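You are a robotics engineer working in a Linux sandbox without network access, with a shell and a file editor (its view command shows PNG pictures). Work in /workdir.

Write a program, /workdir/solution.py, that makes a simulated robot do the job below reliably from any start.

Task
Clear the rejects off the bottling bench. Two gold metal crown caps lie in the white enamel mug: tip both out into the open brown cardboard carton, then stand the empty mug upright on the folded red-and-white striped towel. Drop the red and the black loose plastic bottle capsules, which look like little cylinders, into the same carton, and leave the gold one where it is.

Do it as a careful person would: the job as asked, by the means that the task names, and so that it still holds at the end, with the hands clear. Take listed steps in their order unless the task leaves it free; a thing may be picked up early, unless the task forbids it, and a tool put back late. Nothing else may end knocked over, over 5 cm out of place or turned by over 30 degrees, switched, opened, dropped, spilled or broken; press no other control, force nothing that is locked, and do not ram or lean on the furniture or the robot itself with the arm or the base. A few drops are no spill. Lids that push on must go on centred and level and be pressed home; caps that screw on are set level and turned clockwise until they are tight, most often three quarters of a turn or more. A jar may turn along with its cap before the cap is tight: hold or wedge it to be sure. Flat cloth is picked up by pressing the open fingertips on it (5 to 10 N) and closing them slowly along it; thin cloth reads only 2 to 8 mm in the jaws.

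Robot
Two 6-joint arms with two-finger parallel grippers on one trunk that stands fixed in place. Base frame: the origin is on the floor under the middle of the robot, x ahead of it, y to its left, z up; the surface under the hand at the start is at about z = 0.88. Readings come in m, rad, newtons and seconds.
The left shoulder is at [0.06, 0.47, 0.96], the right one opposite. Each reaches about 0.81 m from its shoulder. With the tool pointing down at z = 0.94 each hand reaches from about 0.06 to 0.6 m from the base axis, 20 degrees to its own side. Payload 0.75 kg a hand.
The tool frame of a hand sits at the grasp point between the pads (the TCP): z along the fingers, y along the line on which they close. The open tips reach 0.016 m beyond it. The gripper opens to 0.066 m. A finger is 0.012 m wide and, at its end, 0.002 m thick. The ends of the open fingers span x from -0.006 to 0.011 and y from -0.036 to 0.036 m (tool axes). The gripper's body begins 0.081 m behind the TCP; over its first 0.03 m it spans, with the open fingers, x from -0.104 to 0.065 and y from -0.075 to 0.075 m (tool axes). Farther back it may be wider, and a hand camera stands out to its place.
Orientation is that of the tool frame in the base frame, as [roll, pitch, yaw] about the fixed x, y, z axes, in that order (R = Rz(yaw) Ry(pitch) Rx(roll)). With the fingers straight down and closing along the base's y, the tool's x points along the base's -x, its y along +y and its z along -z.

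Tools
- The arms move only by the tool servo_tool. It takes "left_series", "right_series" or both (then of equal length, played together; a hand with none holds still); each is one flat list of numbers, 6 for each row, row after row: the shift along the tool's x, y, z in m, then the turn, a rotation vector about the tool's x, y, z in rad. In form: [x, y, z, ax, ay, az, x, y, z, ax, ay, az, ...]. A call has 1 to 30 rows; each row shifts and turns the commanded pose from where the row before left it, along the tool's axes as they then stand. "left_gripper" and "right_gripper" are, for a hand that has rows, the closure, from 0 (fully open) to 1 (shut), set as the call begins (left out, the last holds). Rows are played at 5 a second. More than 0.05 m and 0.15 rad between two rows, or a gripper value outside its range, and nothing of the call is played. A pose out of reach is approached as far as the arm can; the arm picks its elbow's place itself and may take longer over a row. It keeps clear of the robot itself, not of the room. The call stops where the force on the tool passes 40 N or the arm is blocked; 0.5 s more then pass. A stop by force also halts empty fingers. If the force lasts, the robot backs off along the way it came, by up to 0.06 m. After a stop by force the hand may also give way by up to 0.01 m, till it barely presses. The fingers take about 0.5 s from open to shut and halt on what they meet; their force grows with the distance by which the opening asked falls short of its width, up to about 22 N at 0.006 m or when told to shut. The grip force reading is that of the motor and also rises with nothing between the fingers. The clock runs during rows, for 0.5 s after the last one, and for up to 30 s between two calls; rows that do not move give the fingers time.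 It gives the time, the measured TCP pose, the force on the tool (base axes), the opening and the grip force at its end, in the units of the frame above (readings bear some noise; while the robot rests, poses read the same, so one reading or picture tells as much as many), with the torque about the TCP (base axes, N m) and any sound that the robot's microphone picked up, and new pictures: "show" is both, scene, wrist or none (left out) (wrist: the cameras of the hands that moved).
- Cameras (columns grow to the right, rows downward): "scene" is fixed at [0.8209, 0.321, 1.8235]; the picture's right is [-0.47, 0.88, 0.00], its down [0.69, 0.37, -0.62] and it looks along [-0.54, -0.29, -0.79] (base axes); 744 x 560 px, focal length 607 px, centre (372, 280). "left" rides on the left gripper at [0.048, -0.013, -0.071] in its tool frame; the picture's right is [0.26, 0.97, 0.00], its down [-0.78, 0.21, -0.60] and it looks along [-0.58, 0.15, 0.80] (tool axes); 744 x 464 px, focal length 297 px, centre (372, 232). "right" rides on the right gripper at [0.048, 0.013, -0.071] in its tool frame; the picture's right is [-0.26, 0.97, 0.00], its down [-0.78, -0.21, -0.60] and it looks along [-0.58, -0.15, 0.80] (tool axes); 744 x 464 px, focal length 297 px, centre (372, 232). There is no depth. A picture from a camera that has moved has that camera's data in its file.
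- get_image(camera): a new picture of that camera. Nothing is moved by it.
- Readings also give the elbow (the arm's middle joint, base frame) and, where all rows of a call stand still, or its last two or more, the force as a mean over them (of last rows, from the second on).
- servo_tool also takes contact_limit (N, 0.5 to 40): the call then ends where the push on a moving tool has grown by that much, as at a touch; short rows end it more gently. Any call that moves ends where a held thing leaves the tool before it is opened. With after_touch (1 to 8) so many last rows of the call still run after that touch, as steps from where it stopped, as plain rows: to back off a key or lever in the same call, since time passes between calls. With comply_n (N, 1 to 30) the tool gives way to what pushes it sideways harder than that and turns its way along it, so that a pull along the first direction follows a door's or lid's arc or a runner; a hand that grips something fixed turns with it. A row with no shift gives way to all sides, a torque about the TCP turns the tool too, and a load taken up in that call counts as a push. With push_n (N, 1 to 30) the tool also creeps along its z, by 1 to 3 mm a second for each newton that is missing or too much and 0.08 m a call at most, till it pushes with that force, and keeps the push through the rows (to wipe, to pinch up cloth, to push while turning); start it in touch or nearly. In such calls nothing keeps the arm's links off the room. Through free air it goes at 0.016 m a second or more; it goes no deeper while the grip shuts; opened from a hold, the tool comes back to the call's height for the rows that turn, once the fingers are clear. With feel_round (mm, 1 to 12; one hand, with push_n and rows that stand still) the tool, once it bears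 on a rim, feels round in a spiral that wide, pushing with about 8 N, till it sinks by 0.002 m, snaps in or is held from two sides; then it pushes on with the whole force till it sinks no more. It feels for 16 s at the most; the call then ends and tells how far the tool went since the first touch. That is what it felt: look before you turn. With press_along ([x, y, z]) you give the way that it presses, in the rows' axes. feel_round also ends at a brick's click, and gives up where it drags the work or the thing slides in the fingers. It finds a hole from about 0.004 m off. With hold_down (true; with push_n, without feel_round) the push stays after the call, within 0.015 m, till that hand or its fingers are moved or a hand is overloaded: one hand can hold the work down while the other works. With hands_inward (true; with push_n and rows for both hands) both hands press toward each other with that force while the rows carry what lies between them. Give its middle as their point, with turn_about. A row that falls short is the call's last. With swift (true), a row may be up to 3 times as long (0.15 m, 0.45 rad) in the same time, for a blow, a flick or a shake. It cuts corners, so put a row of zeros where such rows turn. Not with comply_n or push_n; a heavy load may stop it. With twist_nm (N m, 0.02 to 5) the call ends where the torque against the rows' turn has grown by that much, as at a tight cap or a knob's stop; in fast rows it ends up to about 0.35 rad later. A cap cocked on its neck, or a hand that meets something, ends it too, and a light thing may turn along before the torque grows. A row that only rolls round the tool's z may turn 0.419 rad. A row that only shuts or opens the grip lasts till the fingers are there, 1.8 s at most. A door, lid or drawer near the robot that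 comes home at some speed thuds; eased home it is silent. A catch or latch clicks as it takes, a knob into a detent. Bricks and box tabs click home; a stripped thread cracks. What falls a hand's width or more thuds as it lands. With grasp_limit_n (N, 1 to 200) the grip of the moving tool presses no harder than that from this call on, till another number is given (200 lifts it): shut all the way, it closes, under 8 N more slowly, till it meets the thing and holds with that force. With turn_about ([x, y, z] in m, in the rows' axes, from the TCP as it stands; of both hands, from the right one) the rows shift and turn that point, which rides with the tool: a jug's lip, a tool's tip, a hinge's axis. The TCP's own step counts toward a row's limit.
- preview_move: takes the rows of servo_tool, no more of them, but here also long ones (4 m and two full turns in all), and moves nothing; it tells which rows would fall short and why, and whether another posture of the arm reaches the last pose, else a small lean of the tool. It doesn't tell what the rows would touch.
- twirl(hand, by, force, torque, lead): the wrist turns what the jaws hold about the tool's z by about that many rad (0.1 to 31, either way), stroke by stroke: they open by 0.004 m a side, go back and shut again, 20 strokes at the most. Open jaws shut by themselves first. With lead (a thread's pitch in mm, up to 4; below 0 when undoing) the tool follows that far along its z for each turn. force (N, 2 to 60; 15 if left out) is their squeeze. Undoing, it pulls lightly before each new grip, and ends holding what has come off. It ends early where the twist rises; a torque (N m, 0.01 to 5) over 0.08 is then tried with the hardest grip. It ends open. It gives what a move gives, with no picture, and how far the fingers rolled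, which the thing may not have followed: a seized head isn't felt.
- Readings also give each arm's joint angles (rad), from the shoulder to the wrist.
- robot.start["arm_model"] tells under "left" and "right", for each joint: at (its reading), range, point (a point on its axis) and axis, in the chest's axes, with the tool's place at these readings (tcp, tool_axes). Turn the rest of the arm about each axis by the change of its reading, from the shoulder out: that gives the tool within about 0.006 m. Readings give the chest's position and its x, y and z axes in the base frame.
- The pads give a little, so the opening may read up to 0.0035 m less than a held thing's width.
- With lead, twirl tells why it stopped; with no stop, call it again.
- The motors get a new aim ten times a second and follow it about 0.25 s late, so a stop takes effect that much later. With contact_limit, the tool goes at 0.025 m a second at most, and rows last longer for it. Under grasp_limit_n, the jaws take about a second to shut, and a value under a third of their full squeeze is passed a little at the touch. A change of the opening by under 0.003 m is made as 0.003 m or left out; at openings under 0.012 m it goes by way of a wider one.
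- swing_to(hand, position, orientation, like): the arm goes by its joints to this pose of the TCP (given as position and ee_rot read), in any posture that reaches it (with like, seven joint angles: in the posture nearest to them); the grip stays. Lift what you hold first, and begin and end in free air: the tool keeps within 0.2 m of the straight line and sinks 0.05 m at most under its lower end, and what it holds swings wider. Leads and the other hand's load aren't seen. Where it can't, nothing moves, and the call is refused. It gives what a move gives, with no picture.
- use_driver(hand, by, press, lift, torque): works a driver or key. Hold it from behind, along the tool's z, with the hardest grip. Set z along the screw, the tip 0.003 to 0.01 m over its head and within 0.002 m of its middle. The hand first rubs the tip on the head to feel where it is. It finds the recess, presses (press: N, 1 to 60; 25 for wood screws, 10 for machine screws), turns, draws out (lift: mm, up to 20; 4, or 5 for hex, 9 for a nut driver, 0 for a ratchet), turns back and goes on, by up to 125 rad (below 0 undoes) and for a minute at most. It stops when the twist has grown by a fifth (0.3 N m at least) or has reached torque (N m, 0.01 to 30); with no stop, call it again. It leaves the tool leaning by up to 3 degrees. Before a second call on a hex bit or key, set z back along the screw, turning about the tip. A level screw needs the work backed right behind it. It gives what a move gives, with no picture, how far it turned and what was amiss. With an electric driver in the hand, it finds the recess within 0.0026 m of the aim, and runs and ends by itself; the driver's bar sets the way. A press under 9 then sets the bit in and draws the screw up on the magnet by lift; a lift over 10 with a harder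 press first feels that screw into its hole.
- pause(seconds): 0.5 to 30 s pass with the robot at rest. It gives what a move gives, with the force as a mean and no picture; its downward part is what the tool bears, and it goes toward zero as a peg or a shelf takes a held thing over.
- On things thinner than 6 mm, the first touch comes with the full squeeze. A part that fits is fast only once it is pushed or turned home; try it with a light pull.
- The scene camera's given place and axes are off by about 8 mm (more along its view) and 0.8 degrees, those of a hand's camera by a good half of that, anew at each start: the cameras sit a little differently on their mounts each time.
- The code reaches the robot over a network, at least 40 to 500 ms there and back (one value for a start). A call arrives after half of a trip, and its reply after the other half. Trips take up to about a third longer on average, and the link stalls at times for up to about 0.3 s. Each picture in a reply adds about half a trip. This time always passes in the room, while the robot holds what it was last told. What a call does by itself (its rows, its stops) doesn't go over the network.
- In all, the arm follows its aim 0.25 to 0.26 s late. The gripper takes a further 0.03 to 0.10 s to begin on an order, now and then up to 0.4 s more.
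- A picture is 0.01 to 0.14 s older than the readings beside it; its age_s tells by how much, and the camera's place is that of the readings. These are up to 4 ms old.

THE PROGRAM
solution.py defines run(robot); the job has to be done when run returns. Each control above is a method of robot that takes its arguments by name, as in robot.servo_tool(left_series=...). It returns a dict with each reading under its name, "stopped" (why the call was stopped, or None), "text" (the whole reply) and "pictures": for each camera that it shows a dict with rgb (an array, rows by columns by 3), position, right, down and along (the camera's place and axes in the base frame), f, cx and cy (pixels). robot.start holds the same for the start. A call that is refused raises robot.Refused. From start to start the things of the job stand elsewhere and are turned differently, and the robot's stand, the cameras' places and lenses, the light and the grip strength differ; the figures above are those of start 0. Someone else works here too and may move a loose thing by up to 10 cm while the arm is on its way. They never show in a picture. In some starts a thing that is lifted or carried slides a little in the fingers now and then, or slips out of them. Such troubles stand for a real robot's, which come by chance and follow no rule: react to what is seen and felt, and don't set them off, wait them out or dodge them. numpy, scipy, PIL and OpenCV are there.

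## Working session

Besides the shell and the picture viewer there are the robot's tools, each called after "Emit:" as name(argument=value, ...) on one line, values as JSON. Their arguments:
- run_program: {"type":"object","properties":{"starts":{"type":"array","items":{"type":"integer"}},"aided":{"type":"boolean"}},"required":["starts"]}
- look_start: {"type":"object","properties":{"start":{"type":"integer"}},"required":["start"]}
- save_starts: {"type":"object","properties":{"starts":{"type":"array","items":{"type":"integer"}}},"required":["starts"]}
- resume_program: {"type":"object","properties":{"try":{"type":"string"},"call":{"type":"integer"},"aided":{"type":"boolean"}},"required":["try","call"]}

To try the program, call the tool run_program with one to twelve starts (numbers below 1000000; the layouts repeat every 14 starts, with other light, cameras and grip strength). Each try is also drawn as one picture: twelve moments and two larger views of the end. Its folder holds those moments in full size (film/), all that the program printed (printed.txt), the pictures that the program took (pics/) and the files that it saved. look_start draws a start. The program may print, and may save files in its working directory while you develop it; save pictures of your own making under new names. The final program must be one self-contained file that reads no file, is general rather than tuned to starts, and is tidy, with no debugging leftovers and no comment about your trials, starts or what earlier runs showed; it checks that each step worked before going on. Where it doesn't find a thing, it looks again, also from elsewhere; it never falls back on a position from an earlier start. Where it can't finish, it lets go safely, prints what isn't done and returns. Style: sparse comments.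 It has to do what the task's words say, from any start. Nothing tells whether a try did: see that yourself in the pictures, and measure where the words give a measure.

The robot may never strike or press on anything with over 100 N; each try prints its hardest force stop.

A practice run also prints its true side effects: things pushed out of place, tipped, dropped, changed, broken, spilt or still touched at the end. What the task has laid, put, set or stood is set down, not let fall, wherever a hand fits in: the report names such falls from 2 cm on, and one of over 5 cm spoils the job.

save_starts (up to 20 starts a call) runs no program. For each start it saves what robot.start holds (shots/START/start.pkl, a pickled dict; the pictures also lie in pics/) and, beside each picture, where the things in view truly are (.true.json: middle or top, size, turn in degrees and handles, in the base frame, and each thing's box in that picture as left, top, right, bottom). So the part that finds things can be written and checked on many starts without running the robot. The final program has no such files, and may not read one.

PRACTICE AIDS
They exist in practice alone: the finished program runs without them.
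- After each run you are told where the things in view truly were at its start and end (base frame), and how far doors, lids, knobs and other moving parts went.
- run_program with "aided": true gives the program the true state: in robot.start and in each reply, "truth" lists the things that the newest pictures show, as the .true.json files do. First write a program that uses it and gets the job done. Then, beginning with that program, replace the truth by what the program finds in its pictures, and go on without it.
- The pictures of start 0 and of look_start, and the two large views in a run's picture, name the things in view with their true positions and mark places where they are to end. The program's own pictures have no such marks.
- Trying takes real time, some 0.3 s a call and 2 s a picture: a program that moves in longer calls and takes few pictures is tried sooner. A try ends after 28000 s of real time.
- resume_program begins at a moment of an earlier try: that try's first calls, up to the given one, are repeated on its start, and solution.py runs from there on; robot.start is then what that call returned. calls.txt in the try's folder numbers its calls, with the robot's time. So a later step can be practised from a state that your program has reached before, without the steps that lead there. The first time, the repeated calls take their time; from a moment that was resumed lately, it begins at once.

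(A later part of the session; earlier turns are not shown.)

```bash
cd /workdir; ls; ls dev; wc -l dev/*.py; cat dev/p1_head.py dev/p2_vis.py
```

```text
dev
lay.py
pics
runs
shots
solution.py
start0
base0.py
data.py
e1.py
e2.py
lib.py
p1_head.py
p2_vis.py
p2_wfit.py
p3_kin.py
show.py
t_bot.py
t_col.py
t_fing.py
t_plate.py
t_plate2.py
t_plate3.py
t_plate4.py
t_scene.py
t_tip.py
   47 dev/base0.py
   20 dev/data.py
   40 dev/e1.py
   51 dev/e2.py
    3 dev/lib.py
   83 dev/p1_head.py
  290 dev/p2_vis.py
  122 dev/p2_wfit.py
   61 dev/p3_kin.py
   13 dev/show.py
   15 dev/t_bot.py
   24 dev/t_col.py
   47 dev/t_fing.py
   25 dev/t_plate.py
   26 dev/t_plate2.py
   12 dev/t_plate3.py
   12 dev/t_plate4.py
   28 dev/t_scene.py
   25 dev/t_tip.py
  944 total
"""Clear the rejects off the bottling bench.

The right hand tips the mug out over the carton and stands it on the towel; the left hand
drops the red and the black capsule into the carton. Things are found roughly with the
scene camera and then measured against the fingers with the hand cameras.
"""
from collections import namedtuple

import cv2
import numpy as np
from scipy import ndimage
from scipy.optimize import least_squares
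from scipy.spatial.transform import Rotation

BENCH = 0.88
MUG_RADIUS, MUG_HEIGHT = 0.041, 0.078
CARTON_HALF, CARTON_TOP = np.array([0.12, 0.085]), BENCH + 0.11
TOWEL_HALF, TOWEL_TOP = 0.079, BENCH + 0.017
CAPSULE_RADIUS, CAPSULE_HEIGHT = 0.0175, 0.05
# Outlines of the bottles as (height, radius).
BOTTLES = (
    np.array([[0, 0.0375], [0.185, 0.0375], [0.23, 0.016], [0.30, 0.015]]),
    np.array([[0, 0.031], [0.125, 0.031], [0.185, 0.015], [0.23, 0.013]]),
)
# The robot's base plate (x, y and z limits) and the corners of a shut finger (tool frame).
PLATE = ((-0.242, 0.178), (-0.603, 0.603), (0.834,))
FINGER = np.array([[8, 0.5, 16], [-2, 0.5, 16], [4, 2, 16], [25, 2, -50], [-16.5, 3, -50], [22, 30, -50],
                   [-20, 25, -50], [25, 2, -85], [-25, 2, -85], [22, 45, -85], [-25, 45, -85]]) / 1000
FULL_OPENING = 0.066
UP = np.array([0.0, 0.0, 1.0])
rad = np.radians
norm = np.linalg.norm

Box = namedtuple("Box", "xy yaw score")
Bottle = namedtuple("Bottle", "xy outline")
Capsule = namedtuple("Capsule", "middle axis score")


def at(xy, z):
    xy = np.asarray(xy, float)[..., :2]
    return np.concatenate([xy, np.broadcast_to(z, xy.shape[:-1])[..., None]], -1)


def heading(angle):
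    return np.stack([np.cos(angle), np.sin(angle), np.zeros_like(angle)], -1)


def wrap(angle):
    return (angle + np.pi) % (2 * np.pi) - np.pi


def turn(axis, angle):
    c, s = np.cos(angle), np.sin(angle)
    if axis == "z":
        return np.array([[c, -s, 0], [s, c, 0], [0, 0, 1.0]])
    return np.array([[c, 0, s], [0, 1.0, 0], [-s, 0, c]])


def around(xy, reach):
    return xy[0] - reach, xy[0] + reach, xy[1] - reach, xy[1] + reach


def grid(area, step):
    xs, ys = np.arange(area[0], area[1], step), np.arange(area[2], area[3], step)
    return np.stack(np.meshgrid(xs, ys, indexing="ij"), -1)


def peaks(score, size, count):
    top = np.argwhere(score == ndimage.maximum_filter(score, size))
    return [tuple(i) for i in top[np.argsort(-score[tuple(top.T)])[:count]]]


def ramp(value, low, high):
    return np.clip((value - low) / (high - low), 0, 1)


def circle(middle, radius, axis=UP, count=32):
    u = np.cross(axis, [0.6, 0.0, 0.8] if abs(axis[2]) > 0.95 else UP)
    u /= norm(u)
    t = np.arange(count)[:, None] * 2 * np.pi / count
    return middle + radius * (np.cos(t) * u + np.sin(t) * np.cross(axis, u))


class View:
    """A picture with its camera; colours are logarithms relative to the bench top's."""

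    def __init__(self, picture, shift=0.0):
        self.origin = np.array(picture["position"], float) + shift
        self.axes = np.array([picture[k] for k in ("right", "down", "along")], float)
        self.f, self.middle = picture["f"], np.array([picture["cx"], picture["cy"]]) - 0.5
        rgb = cv2.GaussianBlur(np.asarray(picture["rgb"], np.float32), (0, 0), 0.7)
        self.free = np.ones(rgb.shape[:2], np.float32)
        top = at(grid((0.3, 0.7, -0.7, 0.7), 0.01), BENCH)
        seen = self.pick(rgb, top)[self.pick(self.free, top) > 0.99]
        if len(seen) < 100:
            seen = rgb[::8, ::8].reshape(-1, 3)
        bench = np.median(seen[seen[:, 1] >= 0.7 * np.percentile(seen[:, 1], 85)], axis=0)
        self.colour = np.log((rgb / bench + 0.06) / 1.06).astype(np.float32)
        r, g, b = cv2.split(self.colour)
        self.light, self.red, self.blue = g, r - g, b - g

    def project(self, points):
        q = (points - self.origin) @ self.axes.T
        return np.where(q[..., 2:] > 0.005, q[..., :2] / np.maximum(q[..., 2:], 0.005) * self.f + self.middle, -1e4)

    def ray(self, pixel):
        return np.append((np.asarray(pixel) - self.middle) / self.f, 1) @ self.axes

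    def depth(self, point):
        return (point - self.origin) @ self.axes[2]

    @staticmethod
    def sample(image, pixels):
        flat = pixels.reshape(-1, 2).astype(np.float32)
        rows = np.pad(flat, ((0, -len(flat) % 1024), (0, 0))).reshape(-1, 1024, 2)
        values = cv2.remap(image, rows, None, cv2.INTER_LINEAR, borderMode=cv2.BORDER_CONSTANT)
        return values.reshape(-1, *image.shape[2:])[:len(flat)].reshape(pixels.shape[:-1] + image.shape[2:])

    def pick(self, image, points):
        return self.sample(image, self.project(points))

    def cover(self, points):
        mask = np.zeros(self.free.shape, np.uint8)
        pixels = self.project(points[self.depth(points) > 0.005])
        if len(pixels) > 2:
            cv2.fillConvexPoly(mask, cv2.convexHull(np.round(pixels).astype(np.int32)), 1)
        return mask > 0

    def hide(self, points):
        self.free[self.cover(points)] = 0

    def hide_balls(self, balls):
        for ball, pixel in zip(balls, self.project(balls[:, :3])):
            if self.depth(ball[:3]) > 0.2:
                size = 1.1 * self.f * ball[3] / self.depth(ball[:3])
                cv2.circle(self.free, (int(pixel[0]), int(pixel[1])), int(size) + 1, 0, -1)

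    def mean(self, image, points, unseen=0.0):
        """Mean over the last axis of points, of what is in sight; with the share in sight."""
        pixels = self.project(points)
        weight = self.sample(self.free, pixels)
        total = (self.sample(image, pixels) * weight).sum(-1)
        share = weight.mean(-1)
        return (total / weight.shape[-1] + unseen * 0.02) / (share + 0.02), share


def enamel(view):
    return np.float32(ramp(view.blue, 0.0, 0.1) * ramp(view.light, -1.0, -0.7) * ramp(view.red, 0.14, 0.04))


def find_mug(view, area, base=BENCH):
    """The dark ring of the rim around a white inside: (middle of the rim, score)."""
    step, pad = 0.002, 28
    places = grid(np.add(area, np.array([-1, 1, -1, 1]) * pad * step), step)
    spokes = heading(np.arange(40) * np.pi / 20)[:, :2]
    close = view.origin[2] - base < 0.5
    white = enamel(view)
    best = None, 0.0

    def shifted(image, offset):
        i, j = np.round(offset / step).astype(int) + pad
        return image[i:i + image.shape[0] - 2 * pad, j:j + image.shape[1] - 2 * pad]

    for rise in (-0.016, -0.008, 0, 0.008, 0.016) if close else (0,):
        plane = at(places, base + MUG_HEIGHT + rise)
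        free, shade, pale = (view.pick(image, plane) for image in (view.free, view.colour, white))
        darkest, lightest = ndimage.minimum_filter(shade[..., 0], 3), ndimage.maximum_filter(shade[..., 0], 2)
        ring = inside = seen = 0
        for spoke in spokes:
            rim, weight = shifted(darkest, spoke * MUG_RADIUS), shifted(free, spoke * MUG_RADIUS)
            inner, outer = (ramp(shifted(lightest, spoke * (MUG_RADIUS + d)) - rim, 0.04, 0.5 if close else 0.22)
                            for d in (-0.005, 0.006))
            ring = ring + weight * inner * (0.4 + 0.6 * outer)
            inside = inside + weight * shifted(pale, spoke * (MUG_RADIUS - 0.008))
            seen = seen + weight
        score = ring * inside / np.maximum(seen, 0.6 * len(spokes)) ** 2
        index = np.unravel_index(score.argmax(), score.shape)
        if score[index] > best[1]:
            best = shifted(plane, np.zeros(2))[index], float(score[index])
    return best


def box_edges(xy, yaw, half, count):
    """Points along the four sides of a rectangle, and their outward normals."""
    t = np.linspace(-0.92, 0.92, count)
    one = np.ones(count)
    local = np.concatenate([np.c_[one, t], np.c_[-one, t], np.c_[t, one], np.c_[t, -one]]) * half
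    normal = np.repeat([[1, 0], [-1, 0], [0, 1], [0, -1]], count, axis=0)
    spin = turn("z", yaw)[:2, :2]
    return xy + local @ spin.T, normal @ spin.T


def carton_score(view, xy, yaw):
    """How well the rim, the foot and the colour of a carton at these places fit the picture."""
    offset, normal = box_edges(np.zeros(2), yaw, CARTON_HALF - 0.001, 16)
    points = xy[..., None, :] + offset

    def step(z, a, b):
        first, second = (view.pick(view.colour, at(points + normal * d, z)) for d in (a, b))
        return first - second

    facing = ((view.origin[:2] - points) * normal).sum(-1) > 0.1
    inner, outer = step(CARTON_TOP, 0, -0.005), step(CARTON_TOP, 0, 0.005)
    line = ramp(np.minimum(inner[..., 1], np.where(facing, outer[..., 1], 1)), 0, 0.2)
    border = ramp(norm(inner - outer, axis=-1), 0.04, 0.35)
    rim = np.where(facing, 0.7 * line + 0.3 * border, 0.4 * line + 0.6 * border)
    foot = ramp(step(BENCH, 0.005, -0.005)[..., 2], 0.03, 0.35)
    weights = [view.pick(view.free, at(points, CARTON_TOP)), 0.6 * facing * view.pick(view.free, at(points, BENCH))]
    edges = ((rim * weights[0] + foot * weights[1]).sum(-1) + 2) / ((weights[0] + weights[1]).sum(-1) + 10)
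    inside = np.concatenate([offset * 0.92, offset[::2] * 0.6])
    brown = ramp(view.blue, 0.0, -0.08) * ramp(view.light, -1.8, -1.4) * ramp(view.red, 0.7, 0.5)
    return edges * ramp(view.mean(brown, at(xy[..., None, :] + inside, CARTON_TOP), 0.3)[0], 0.1, 0.75)


def find_carton(view, area):
    middle = np.array([area[0] + area[1], area[2] + area[3]]) / 2
    reach = np.hypot(area[1] - area[0], area[3] - area[2]) / 2 + 0.13
    local = grid(around((0, 0), reach), 0.003)
    brown = ramp(view.blue, 0.0, -0.08) * ramp(view.light, -1.8, -1.4)
    a, b = np.round(CARTON_HALF / 0.003).astype(int)
    guesses = []
    for yaw in rad(np.arange(0, 180, 3)):
        places = middle + local @ turn("z", yaw)[:2, :2].T
        pixels = view.project(at(places, CARTON_TOP))
        colour, free = view.sample(view.colour, pixels), view.sample(view.free, pixels)
        score = 0
        for axis, (across, along) in enumerate(((a, b), (b, a))):
            edge = ramp(norm(np.diff(colour, axis=axis, prepend=0), axis=-1), 0.03, 0.25) * free + 0.35 * (1 - free)
            edge = ndimage.uniform_filter1d(ndimage.maximum_filter1d(edge, 2, axis), 2 * along, 1 - axis)
            score = score + np.roll(edge, across, axis) + np.roll(edge, -across, axis)
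        filled = ndimage.uniform_filter(view.sample(brown, pixels) * free + 0.5 * (1 - free), (2 * a, 2 * b))
        inside = (places > area[::2]).all(-1) & (places < area[1::2]).all(-1)
        score = score * ramp(filled, 0.1, 0.6) * inside
        guesses += [(score[i], places[i], yaw) for i in peaks(score, 7, 2)]
    guesses.sort(key=lambda guess: -guess[0])
    best = Box(middle, 0.0, 0.0)
    for _, xy, yaw in guesses[:8]:
        for spread, span in ((0.003, 1.5), (0.001, 0.5)):
            places = xy + grid(around((0, 0), 2 * spread + 1e-6), spread).reshape(-1, 2)
            yaws = yaw + rad([-span, 0, span])
            scores = np.array([carton_score(view, places, y) for y in yaws])
            i, j = np.unravel_index(scores.argmax(), scores.shape)
            xy, yaw = places[j], yaws[i]
        if scores[i, j] > best.score:
            best = Box(xy, yaw, float(scores[i, j]))
    return best


def towel_signs(view, places):
    """+1 where the view shows striped cloth at these places, -1 where it shows bare bench."""
    plane = at(places, TOWEL_TOP)
    free, light = view.pick(view.free, plane) > 0.99, view.pick(view.light, plane)
    red = (view.pick(view.red, plane) > 0.45) & (view.pick(view.blue, plane) > 0.0) & (light > -2) & free
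    red = ndimage.binary_opening(red, np.ones((2, 2)))
    disc = cv2.getStructuringElement(cv2.MORPH_ELLIPSE, (13, 13))
    cloth = cv2.morphologyEx(red.astype(np.uint8), cv2.MORPH_CLOSE, disc) > 0
    white = (view.pick(view.blue, plane) > 0.1) & (light > -0.3)
    bare = ~cloth & ~white & (light > -0.8) & (view.pick(view.red, plane) < 0.2)
    return (cloth.astype(np.float32) - bare) * free


def find_towel(view, area):
    """The square that best holds the stripes; its score is the share of it that was seen."""
    middle = np.array([area[0] + area[1], area[2] + area[3]]) / 2
    reach = np.hypot(area[1] - area[0], area[3] - area[2]) / 2 + 0.12
    local = grid(around((0, 0), reach), 0.002)
    signs, size = towel_signs(view, middle + local), len(local)
    best = Box(middle, 0.0, 0.0)
    for yaw in rad(np.arange(0, 90, 3)):
        offsets = local @ turn("z", yaw)[:2, :2].T
        turned = view.sample(signs, (offsets[..., ::-1] + reach) / 0.002)
        places = middle + offsets
        inside = (places > area[::2]).all(-1) & (places < area[1::2]).all(-1)
        score = ndimage.uniform_filter(turned, round(TOWEL_HALF / 0.001)) * inside
        if score.max() > best.score:
            best = Box(places[score > score.max() - 0.004].mean(0), yaw, float(score.max()))
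    return best


def capsule_signs(view, colour):
    """Where the picture has the colour of the capsule's lit top, and of any part of it."""
    if colour == "red":
        top, side = ramp(view.red, 0.14, 0.28), ramp(view.red, 0.5, 0.65)
    else:
        top = ramp(view.light, -0.1, -0.3) * ramp(view.red, 0.14, 0.05)
        side = ramp(view.light, -1.0, -1.5) * ramp(view.red, 0.6, 0.45)
    top = top * ramp(view.blue, 0.0, 0.1)
    return np.float32(top), np.float32(np.maximum(top, side))


def capsule_points(middle, axis, grow=0.0, count=24):
    ends = [middle + axis * side * (CAPSULE_HEIGHT / 2 + grow) for side in (-1, 1)]
    return np.concatenate([circle(end, CAPSULE_RADIUS + grow, axis, count) for end in ends])


def find_capsules(view, colour, area, count=3):
    """Patches of this colour that are the shape of a capsule, standing or lying, best first."""
    top, signs = capsule_signs(view, colour)
    places = at(grid(area, 0.004), BENCH + 0.02)
    core = view.mean(signs, places[..., None, :] + circle(0, 0.009, view.axes[2], 8))[0]
    halo = view.mean(signs, places[..., None, :] + circle(0, 0.042, view.axes[2], 16), 0.5)[0]
    rough = ndimage.uniform_filter(core - halo, 3)
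    found = []
    for index in peaks(rough, 11, count + 2):
        if rough[index] < 0.15:
            break
        best = None
        for axis in [UP] + list(heading(rad(np.arange(0, 180, 15)))):
            middle = at(places[index], BENCH + (CAPSULE_HEIGHT / 2 if axis[2] else CAPSULE_RADIUS))
            body, wide = (view.cover(capsule_points(middle, axis, grow)) for grow in (0, 0.008))
            if not body.any():
                continue
            margin = int(0.02 * view.f / view.depth(middle)) + 1
            rows, columns = ndimage.find_objects(wide.astype(np.uint8))[0]
            shifts = []
            for mask in (body, wide & ~body):
                kernel = np.float32(mask[rows, columns] / max(mask.sum(), 1))
                window = (slice(rows.start, rows.stop + 2 * margin), slice(columns.start, columns.stop + 2 * margin))
                free, sign = (np.pad(image, margin)[window] for image in (view.free, signs))
                seen = cv2.matchTemplate(free, kernel, cv2.TM_CCORR)
                shifts.append(cv2.matchTemplate(sign * free, kernel, cv2.TM_CCORR) / np.maximum(seen, 0.7))
            score = shifts[0] - shifts[1] + 0.04 * axis[2]
            row, column = np.unravel_index(score.argmax(), score.shape)
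            if best is None or score[row, column] > best.score:
                ray = view.ray(view.project(middle) + [column - margin, row - margin])
                middle = view.origin + ray * (middle[2] - view.origin[2]) / ray[2]
                best = Capsule(middle, axis, float(score[row, column]))
        if best:
            body = view.cover(capsule_points(best.middle, best.axis)) & (view.free > 0)
            best = best._replace(score=best.score * ramp(top[body].sum() / max(body.sum(), 1), 0.02, 0.15))
        if best and all(norm(best.middle - other.middle) > 0.02 for other in found):
            found.append(best)
    return sorted(found, key=lambda capsule: -capsule.score)[:count]


def bottle_points(bottle, grow=0.0):
    return np.concatenate([circle(at(bottle.xy, BENCH + h), r + grow, count=12) for h, r in bottle.outline])


def find_bottles(view, area):
    """Long, dark, brownish bodies with an edge on both sides and a foot on the bare bench."""
    glass = np.float32(ramp(view.light, -0.08, -0.4) * ramp(view.blue, 0.2, 0.05))
    places = at(grid(area, 0.004), BENCH)
    guesses = []
    for outline in BOTTLES:
        body, radius = outline[1]
        heights = np.linspace(0, body, 10)[:, None] * UP
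        core, seen = view.mean(glass, places[..., None, :] + heights)
        likely = (core > 0.55) & (seen > 0.3)
        if not likely.any():
            continue
        feet = places[likely][:, None, :]
        facing = np.arctan2(view.origin[1] - feet[..., 1], view.origin[0] - feet[..., 0])
        arc = np.linspace(-1.2, 1.2, 10)
        parts = []
        for angle, lift in ((arc, 0), (np.pi / 2, heights), (-np.pi / 2, heights), (np.pi + arc, body * UP)):
            inner, outer = (feet + lift + heading(facing + angle) * (radius + d) for d in (-0.006, 0.005))
            seen = view.pick(view.free, outer)
            edge = ramp(view.pick(view.light, outer) - view.pick(view.light, inner), 0.04, 0.25)
            if angle is arc:
                edge *= ramp(view.pick(view.light, outer), -0.6, -0.35)
            parts.append((edge * seen + 0.45 * (1 - seen)).mean(-1))
        foot, left, right, shoulder = parts
        score = np.zeros(likely.shape)
        score[likely] = core[likely] * np.sqrt(foot) * (left + right + np.minimum(left, right) + shoulder) / 4
        guesses += [(score[i] * (radius / 0.031) ** 0.5, Bottle(places[i][:2], outline)) for i in peaks(score, 9, 8)]
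    bottles = []
    for score, bottle in sorted(guesses, key=lambda guess: -guess[0]):
        if score > 0.25 and all(norm(bottle.xy - other[1].xy) > 0.06 for other in bottles):
            bottles.append((score, bottle))
    return bottles
```

```bash
cd /workdir; cat dev/p2_wfit.py dev/p3_kin.py dev/lib.py dev/data.py dev/show.py
```

```text
def fit_edges(view, shape, guess, spread, reaches, search):
    """Adjusts the parameters of a convex shape till its silhouette lies on what search finds
    along the normals. Returns them with the share of the visible silhouette that fits."""
    params, share = np.array(guess, float), 0.0
    for reach in reaches:
        corners = view.project(shape(params))
        if (corners == -1e4).any():
            return params, 0.0
        first = cv2.convexHull(np.float32(corners), returnPoints=False).ravel()
        second = np.roll(first, -1)
        sides = corners[second] - corners[first]
        ends = np.append(0, np.cumsum(norm(sides, axis=1)))
        position = np.interp((np.arange(120) + 0.5) * ends[-1] / 120, ends, np.arange(len(ends)))
        side, blend = position.astype(int), position[:, None] % 1

        def silhouette(values):
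            points = shape(values)
            return view.project(points[first[side]] * (1 - blend) + points[second[side]] * blend)

        pixels = silhouette(params)
        normals = sides[side][:, ::-1] * [1, -1] / norm(sides[side], axis=1)[:, None]
        normals *= np.sign(((pixels - pixels.mean(0)) * normals).sum(1))[:, None]
        steps = np.arange(-np.ceil(reach), np.ceil(reach) + 0.1, 0.5)
        probes = pixels[:, None] + normals[:, None] * steps[:, None]
        response = search(probes, normals[:, None]) * (view.sample(view.free, probes) > 0.99)
        best = (response * (1 - 0.4 * (steps / steps[-1]) ** 2)).argmax(1)
        visible = view.sample(view.free, pixels) > 0.99
        weight = ramp(response[np.arange(len(best)), best], 0.2, 1.0) * visible
        edges, start = probes[np.arange(len(best)), best], params

        def misses(values):
            return ((silhouette(values) - edges) * normals).sum(1)

        soft = max(reach / 4, 1.0)
        params = start + spread * least_squares(
            lambda x: np.append(weight * misses(start + x * spread) / soft, 0.5 * ((start - guess) / spread + x)),
            np.zeros(len(guess)), loss="cauchy").x
        share = float((weight * (np.abs(misses(params)) < max(reach / 2, 1.5))).sum() / max(visible.sum(), 60))
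    return params, share


def rising_edge(view, image, width, height):
    return lambda probes, normals: (view.sample(image, probes + normals * width)
                                    - view.sample(image, probes - normals * width)) / height


def true_scene_camera(view):
    """The scene camera's place and axes, corrected by the outline of the robot's own base plate."""
    corners = np.array(np.meshgrid(*PLATE)).reshape(3, -1).T - view.origin

    def moved(values):
        return view.origin + values[:3] + Rotation.from_rotvec(values[3:]).apply(corners)

    plate = ramp(ndimage.gaussian_filter(view.blue - view.red, 1), 0.08, 0.24) * ramp(view.light, -2.4, -1.8)
    search = rising_edge(view, np.float32(1 - plate), 2.5, 0.7)
    values, share = fit_edges(view, moved, np.zeros(6), np.repeat([0.007, rad(0.7)], 3), (26, 14, 7, 4), search)
    if share < 0.35:
        values = np.zeros(6)
    back = Rotation.from_rotvec(-values[3:])
    return view.origin - back.apply(values[:3]), back.apply(view.axes), share


def fit_rim(view, middle, axis=UP, tilting=False):
    """The mug's rim, measured closely: (middle, axis, share of the visible rim that fits)."""
    scale = view.f / view.depth(middle)
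    width = 0.0035 * scale
    shade = cv2.GaussianBlur(view.colour[..., 0], (0, 0), max(0.0008 * scale, 0.5))
    ring = circle(0, MUG_RADIUS, axis, 64)

    def shape(values):
        return values[:3] + (Rotation.from_rotvec(values[3:]).apply(ring) if tilting else ring)

    def search(probes, normals):
        inner, on, outer = (view.sample(shade, probes + normals * width * k) for k in (-1, 0, 1))
        return np.minimum(inner - on, 2 * (outer - on) + 0.2) / 0.5

    guess = np.append(middle, np.zeros(3 * tilting))
    spread = np.array([0.01] * 3 + [0.15] * 3 * tilting)
    values, share = fit_edges(view, shape, guess, spread, np.array([0.01, 0.006, 0.004, 0.003]) * scale, search)
    return values[:3], Rotation.from_rotvec(values[3:]).apply(axis) if tilting else axis, share


def fit_capsule(view, capsule):
    """The capsule, measured closely; its score is the share of the silhouette that fits."""
    scale, lying = view.f / view.depth(capsule.middle), capsule.axis[2] < 0.5
    points = capsule_points(0, capsule.axis)

    def shape(values):
        return values[:3] + points @ turn("z", values[3] * lying).T

    search = rising_edge(view, np.exp(view.light), max(0.0008 * scale, 1.2), 0.15)
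    values, share = fit_edges(view, shape, np.append(capsule.middle, 0), np.array([0.01, 0.01, 0.01, 0.3]),
                              np.array([0.008, 0.005, 0.003, 0.002]) * scale, search)
    return Capsule(values[:3], turn("z", values[3] * lying) @ capsule.axis, share)


def finger_points(opening, side):
    return (FINGER + [0, opening / 2, 0]) * [1, side, 1]


def mount_error(view, position, axes, opening):
    """How far a hand camera sits from its given place, from where it sees the fingertips."""
    dark = np.float32(ramp(view.colour[..., 0], -0.6, -1.3))
    fingers = [position + finger_points(opening, side) @ axes.T for side in (-1, 1)]
    tips, error = np.array([finger[0] for finger in fingers]), np.zeros(3)
    for reach in (50, 15, 6):
        seen, fits = [], []
        for finger, pixel in zip(fingers, view.project(tips - error)):
            u, v = np.round(pixel).astype(int)
            if not 30 + reach < min(u, v, dark.shape[1] - u, dark.shape[0] - v):
                return None
            model = np.float32(view.cover(finger - error)[v - 25:v + 26, u - 25:u + 26])
            window = dark[v - 25 - reach:v + 26 + reach, u - 25 - reach:u + 26 + reach]
            _, fit, _, corner = cv2.minMaxLoc(cv2.matchTemplate(window, model, cv2.TM_CCOEFF_NORMED))
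            seen.append(pixel + corner - reach)
            fits.append(fit)
        result = least_squares(lambda e: (view.project(tips - e) - seen).ravel(), error, x_scale=0.001)
        error = result.x
    good = min(fits) > 0.8 and np.abs(result.fun).max() < 3 and norm(error) < 0.025
    return axes.T @ error if good else None


def hand_balls(opening):
    """The hand as balls (x, y, z, radius) in the tool frame."""
    finger = ((0.011, 0.002, 0.006), (0.0, 0.003, 0.008), (-0.014, 0.005, 0.011), (-0.03, 0.008, 0.015),
              (-0.048, 0.013, 0.02), (-0.068, 0.018, 0.025))
    balls = [(0.002, side * (opening / 2 + y), z, r) for side in (-1, 1) for z, y, r in finger]
    balls += [(x, y, -0.102, 0.021) for y in np.linspace(-0.085, 0.085, 7) for x in (-0.01, 0.01)]
    balls += [(-0.085, 0, -0.112, 0.033), (-0.045, 0, -0.115, 0.024), (0.052, 0, -0.078, 0.024)]
    balls += [(0, 0, -0.13, 0.04), (0, 0, -0.165, 0.04), (0, 0, -0.2, 0.042)]
    return np.array(balls)


def placed(balls, position, axes):
    return np.c_[position + balls[:, :3] @ axes.T, balls[:, 3]]


class Linkage:
    """The arm's geometry. A pose is (x, y, z, slew, lean, roll): the tool leans from straight
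    down towards the heading that lies slew off the arm's own plane, then rolls about its z."""

    def __init__(self, start, side):
        model = start["arm_model"][side]
        points = np.array(model["point"]) + start["chest position"]
        self.shoulder = points[1]
        upper, fore = points[3] - points[1], points[5] - points[3]
        self.upper, self.fore = norm(upper), norm(fore)
        self.hand = norm(np.array(model["tcp"]) - model["point"][5])
        self.slope_range = np.arctan2(upper[0], upper[2]) + np.array(model["range"][1]) - model["at"][1]
        self.bend_range, self.roll_range = model["range"][5], model["range"][6]

    def bearing(self, point):
        return np.arctan2(point[1] - self.shoulder[1], point[0] - self.shoulder[0])

    def axes(self, pose):
        return turn("z", self.bearing(pose) + pose[3]) @ turn("y", np.pi - pose[4]) @ turn("z", pose[5])

    def elbow(self, wrist):
        line = wrist - self.shoulder
        length = norm(line)
        along = (length ** 2 + self.upper ** 2 - self.fore ** 2) / (2 * length)
        lift = UP - line * line[2] / length ** 2
        return self.shoulder + line * along / length + lift / norm(lift) * np.sqrt(max(self.upper ** 2 - along ** 2, 0))

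    def reaches(self, pose):
        axes = self.axes(pose)
        wrist = pose[:3] - axes[:, 2] * self.hand
        out = heading(self.bearing(pose))
        if not 0.14 < norm(wrist - self.shoulder) < self.upper + self.fore - 0.022 or (wrist - self.shoulder) @ out < 0.06:
            return False
        elbow = self.elbow(wrist)
        slope = np.arctan2((elbow - self.shoulder) @ out, elbow[2] - self.shoulder[2])
        bend = np.arccos(np.clip((wrist - elbow) @ axes[:, 2] / self.fore, -1, 1))
        return (self.slope_range[0] < slope < self.slope_range[1] - 0.08 and bend < self.bend_range[1] - 0.08
                and (bend > 0.5 or pose[3] == 0))

    def balls(self, position, axes, tool):
        wrist = position - axes[:, 2] * self.hand
        elbow = self.elbow(wrist)
        links = np.concatenate([np.linspace(wrist, elbow, 8)[1:], np.linspace(elbow, self.shoulder, 8)[1:]])
        return np.concatenate([placed(tool, position, axes), np.c_[links, np.full(len(links), 0.042)]])


import glob
exec(''.join(open(f).read() for f in sorted(glob.glob('/workdir/dev/p[0-9]_*.py'))))
np.set_printoptions(precision=3,suppress=True,linewidth=200)
import json,pickle,numpy as np,glob,os
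def load(s):
    d=pickle.load(open(f'/workdir/shots/{s}/start.pkl','rb'))
    d['true']={c:json.load(open(f'/workdir/shots/{s}/pics/000_{c}.true.json'))['things'] for c in ('scene','left','right')}
    return d
_L={}
def layout(s):
    k=s%14
    if k not in _L:
        T={}
        for f in glob.glob('/workdir/shots/*'):
            n=int(os.path.basename(f))
            if n%14==k:
                for c in ('scene','left','right'):
                    for t in json.load(open(f'{f}/pics/000_{c}.true.json'))['things']:
                        T[(t['name'],tuple(t['centre']))]=t
        _L[k]=list(T.values())
    return _L[k]
def get(s,name): return [t for t in layout(s) if t['name']==name]
STARTS=sorted(int(os.path.basename(f)) for f in glob.glob('/workdir/shots/*'))
import sys,cv2,numpy as np,glob,os
def sheet(ims,out,cols=4,w=372):
    t=[]
    for name,im in ims:
        h=int(w*464/744) if all(i.shape[0]==464 for _,i in ims) else int(w*560/744)
        s=min(w/im.shape[1],h/im.shape[0]);r=cv2.resize(im,None,fx=s,fy=s,interpolation=cv2.INTER_AREA if s<1 else cv2.INTER_CUBIC)
        c=np.zeros((h,w,3),np.uint8);c[:r.shape[0],:r.shape[1]]=r[:h,:w]
        cv2.putText(c,str(name),(3,14),0,.45,(0,0,0),3);cv2.putText(c,str(name),(3,14),0,.45,(0,255,0),1);t.append(c)
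    while len(t)%cols:t.append(t[0]*0)
    cv2.imwrite(out,np.vstack([np.hstack(t[i:i+cols]) for i in range(0,len(t),cols)]))
if __name__=='__main__':
    cols=int(sys.argv[1]);fs=sys.argv[2:]
    sheet([(os.path.basename(f),cv2.imread(f)) for f in fs],'/tmp/a.png',cols,min(744,1400//cols))
```

```bash
cd /workdir; cat dev/base0.py dev/e2.py; cat dev/t_scene.py; ls runs runs/003_start4
```

```text
import numpy as np, pickle, cv2
from scipy.spatial.transform import Rotation as Rot
np.set_printoptions(precision=4,suppress=True,linewidth=200)
LOG=[]
D=np.radians
def down(az,lean=0,roll=0):
    R=Rot.from_euler('z',az)*Rot.from_euler('y',np.pi-lean)*Rot.from_euler('z',roll)
    return R.as_matrix()
class Arm:
    def __init__(s,robot,side):
        s.r=robot;s.side=side;s.take(robot.start);s.cp=s.p.copy();s.cR=s.R.copy()
        s.sh=np.array([.06,.47 if side=='left' else -.47,.96]);s.lean=0;s.roll=0
    def take(s,o):
        s.o=o;s.p=np.array(o[s.side+'_position']);s.R=Rot.from_euler('xyz',o[s.side+'_ee_rot']).as_matrix()
    def az(s,p): return np.arctan2(p[1]-s.sh[1],p[0]-s.sh[0])
    def fr(s,p,lean,roll): return down(s.az(p),lean,roll)
    def go(s,p,lean=None,roll=None,step=0.03,astep=0.1,hold=0,grip=None,tag='',**kw):
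        lean=s.lean if lean is None else lean;roll=s.roll if roll is None else roll
        p=np.array(p,float)
        n=max(1,int(np.ceil(max(np.linalg.norm(p-s.cp)/step,(np.hypot(lean-s.lean,roll-s.roll)+abs(s.az(p)-s.az(s.cp)))/astep))))
        rows=[];Rk=s.cR;pk=s.cp
        for k in range(1,n+1):
            t=k/n;q=s.cp+(p-s.cp)*t;R=s.fr(q,s.lean+(lean-s.lean)*t,s.roll+(roll-s.roll)*t)
            rows+=list(Rk.T@(q-pk))+list(Rot.from_matrix(Rk.T@R).as_rotvec());Rk=R;pk=q
        rows+=[0.]*6*hold
        while rows:
            a={s.side+'_series':[float(x) for x in rows[:180]]};rows=rows[180:]
            if grip is not None:a[s.side+'_gripper']=grip
            a.update(kw)
            if rows:a.pop('show',None)
            o=s.r.servo_tool(**a);s.take(o)
        s.cp,s.cR,s.lean,s.roll=p,R,lean,roll
        s.rep(tag,o)
        if o['stopped']: s.cp,s.cR=s.p.copy(),s.R.copy()
        return o
    def rep(s,tag,o):
        p,R=s.cp,s.cR
        ex=[l for l in o['text'].split('\n') if not l.startswith(('left_','right_','chest','clock')) and 'allow a turn' not in l]
        print(tag,'t',o['clock'],'err',((s.p-p)*1000).round(1),'rot',np.degrees(Rot.from_matrix(s.R@R.T).as_rotvec()).round(1),'F',o[s.side+'_ft_force'],'open',o[s.side+'_opening'],o[s.side+'_grasp_force'],'q',np.round(o[s.side+'_joint angles'],2)[[3,4,5,6]],ex)
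        LOG.append((tag,s.side,p,R,o))
    def settle(s,p,n=2,**kw):
        for i in range(n):
            o=s.go(s.cp+(p-s.p),hold=1,tag=kw.get('tag','')+' settle',show=kw.get('show','none') if i==n-1 else 'none')
        return o
TR={}
def thing(o,name):
    return [t for t in o['truth'] if t['name']==name]
def run(robot):
    a=Arm(robot,'right');b=Arm(robot,'left')
    mug=np.array(thing(robot.start,'enamel mug')[0]['centre']);car=np.array(thing(robot.start,'empty waste carton')[0]['centre']);tow=np.array(thing(robot.start,'folded tea towel')[0]['centre'])
    LOG.append(('start','right',a.cp,a.cR,robot.start))
    roll=D(-20)
    g=mug.copy()
    for i in range(3): g=mug+a.fr(g,0,roll)[:,1]*0.041
    g[2]=0.945
    o=a.go(g+[0,0,.16],0,roll,tag='over',show='both',hold=2)
    m2=np.array(thing(o,'enamel mug')[0]['centre']);g=g+m2-mug;print('moved',m2-mug)
    a.go(g+[0,0,.10],tag='d1',show='wrist',hold=2)
    a.go(g+[0,0,.055],tag='d2',hold=1);a.settle(g+[0,0,.055],tag='d2',show='wrist')
    a.go(a.cp-[0,0,.055],tag='d3',hold=1,grip=.3,step=.015);a.settle(g,tag='d3',show='wrist')
    a.go(a.cp,grip=1,hold=4,tag='grip',show='wrist')
    a.go(g+[0,0,.2],tag='lift',show='both')
    az2=a.az(car)
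    u=np.array([np.cos(az2),np.sin(az2),0]);v=np.array([-u[1],u[0],0])
    q=car-u*.03+v*.028;q[2]=1.2
    a.go(q,D(50),D(45),tag='c50',show='both')
    q=q+u*0.04
    for an in (95,105,110,115,120,125,135):
        o=a.go(q,D(an),tag='c%d'%an,show='both' if an in (95,115,135) else 'wrist',hold=2)
        print([t['centre'] for t in thing(o,'crown cap')],[(t['centre'],t['tilt']) for t in thing(o,'enamel mug')])
    a.go(q-u*.04,D(50),tag='c50')
    a.go(g+[0,0,.2],0,roll,tag='back',show='both')
    for i in range(3): g=tow+a.fr(g,0,roll)[:,1]*0.041
    g[2]=.945+.017
    a.go(g+[0,0,.15],tag='tow',show='both')
    a.go(g+[0,0,.03],tag='tow2',hold=1);a.settle(g+[0,0,.03],show='both',tag='tow2')
    for i in range(10): o=a.go(a.cp-[0,0,.005],tag='dn',hold=2,show='wrist');print(a.p[2]-g[2],o['right_mean force'],[(t['centre'],t['tilt']) for t in thing(o,'enamel mug')])
    a.go(a.cp,grip=0.4,hold=3,tag='open',show='wrist')
    a.go(a.cp+[0,0,.08],tag='up',show='wrist')
    a.go(a.cp+[0,0,.08],tag='up2',show='both',grip=0)
    caps={tuple(t['centre']) for t in thing(robot.start,'shrink capsule')}
    for c in sorted(caps)[:2]:
        c=np.array(c);lean=D(20)
        g=c+[0,0,.008];z=b.fr(g,lean,0)[:,2]
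        b.go([b.cp[0],b.cp[1],1.15],tag='l up')
        b.go(g-z*.2,lean,0,tag='cover',show='both',hold=2,grip=0)
        b.go(g-z*.11,tag='cd1',show='wrist',hold=2)
        b.go(g-z*.055,tag='cd2',hold=1);b.settle(g-z*.055,tag='cd2',show='wrist')
        b.go(b.cp+z*.055,tag='cd3',hold=1,step=.015);b.settle(g,tag='cd3',show='wrist')
        b.go(b.cp,grip=1,hold=6,tag='cgrip',show='wrist',grasp_limit_n=10)
        b.go(g-z*.2,tag='clift',show='wrist')
        q=car.copy();q[2]=1.1
        b.go(q,D(35),tag='ccar',show='both')
        b.go(q-[0,0,.08],tag='ccar2',show='wrist')
        b.go(b.cp,grip=.1,hold=4,tag='cdrop',show='wrist')
        b.go(q+[0,0,.05],tag='cup',show='both',grip=0)
        b.go([.3,.4,1.15],lean,tag='cback')
    pickle.dump(LOG,open('log.pkl','wb'))
import sys,time;sys.path.insert(0,'/workdir/dev')
from lib import *;from data import *
def scene(d):
    v=View(d['pictures']['scene'])
    for side in ('left','right'):
        k=Linkage(d,side);v.hide_balls(k.balls(np.array(d[side+'_position']),Rotation.from_euler('xyz',d[side+'_ee_rot']).as_matrix(),hand_balls(.066)))
    return v
def true_bottles(s):
    m=np.array(get(s,'enamel mug')[0]['centre'][:2])
    return m+np.array([[.175,.415],[.19,.745],[.19,-.005],[.19,.095]])
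if __name__=='__main__':
  np.set_printoptions(precision=0)
  for s in STARTS[int(sys.argv[1]):int(sys.argv[2])]:
    d=load(s);v=scene(d)
    mug=np.array(get(s,'enamel mug')[0]['centre'][:2])+[0,.016];C=get(s,'empty waste carton')[0];T=get(s,'folded tea towel')[0]
    caps=np.array(sorted(c['centre'][:2] for c in get(s,'shrink capsule')))[:2]
    m,ms=find_mug(v,(.24,.66,-.6,.2))
    c=find_carton(v,(.24,.66,-.3,.4));e=c.xy-C["centre"][:2]
    out=f'{s:3d} e{e*1000} mug {norm(m[:2]-mug-e)*1000:.0f} {ms:.2f}'
    v.hide(np.concatenate([at(box_edges(c.xy,c.yaw,CARTON_HALF+.003,4)[0],z) for z in (BENCH,CARTON_TOP)]))
    B=find_bottles(v,(.3,.78,-.45,.75));TB=true_bottles(s)
    out+=' B '+' '.join(f'{norm(TB-b.xy+e,axis=1).argmin()}{"" if b.outline is BOTTLES[0] else "s"}:{norm(TB-b.xy+e,axis=1).min()*1000:.0f}/{sc*100:.0f}' for sc,b in B)
    for sc,b in B:
        if sc>.45: v.hide(bottle_points(b,.002))
    for col in ('red','black'):
        f=find_capsules(v,col,(.24,.66,0,.7))
        out+=f' {col[0]} '+' '.join(f'[{norm(caps-k.middle[:2]+e,axis=1).min()*1000:.0f} {k.score*100:.0f}{"" if k.axis[2] else "L"}]' for k in f[:2])
    print(out)
runs:
002_start1
003_start4

runs/003_start4:
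calls.txt
film
film.png
log.pkl
pics
printed.txt
solution.py
```

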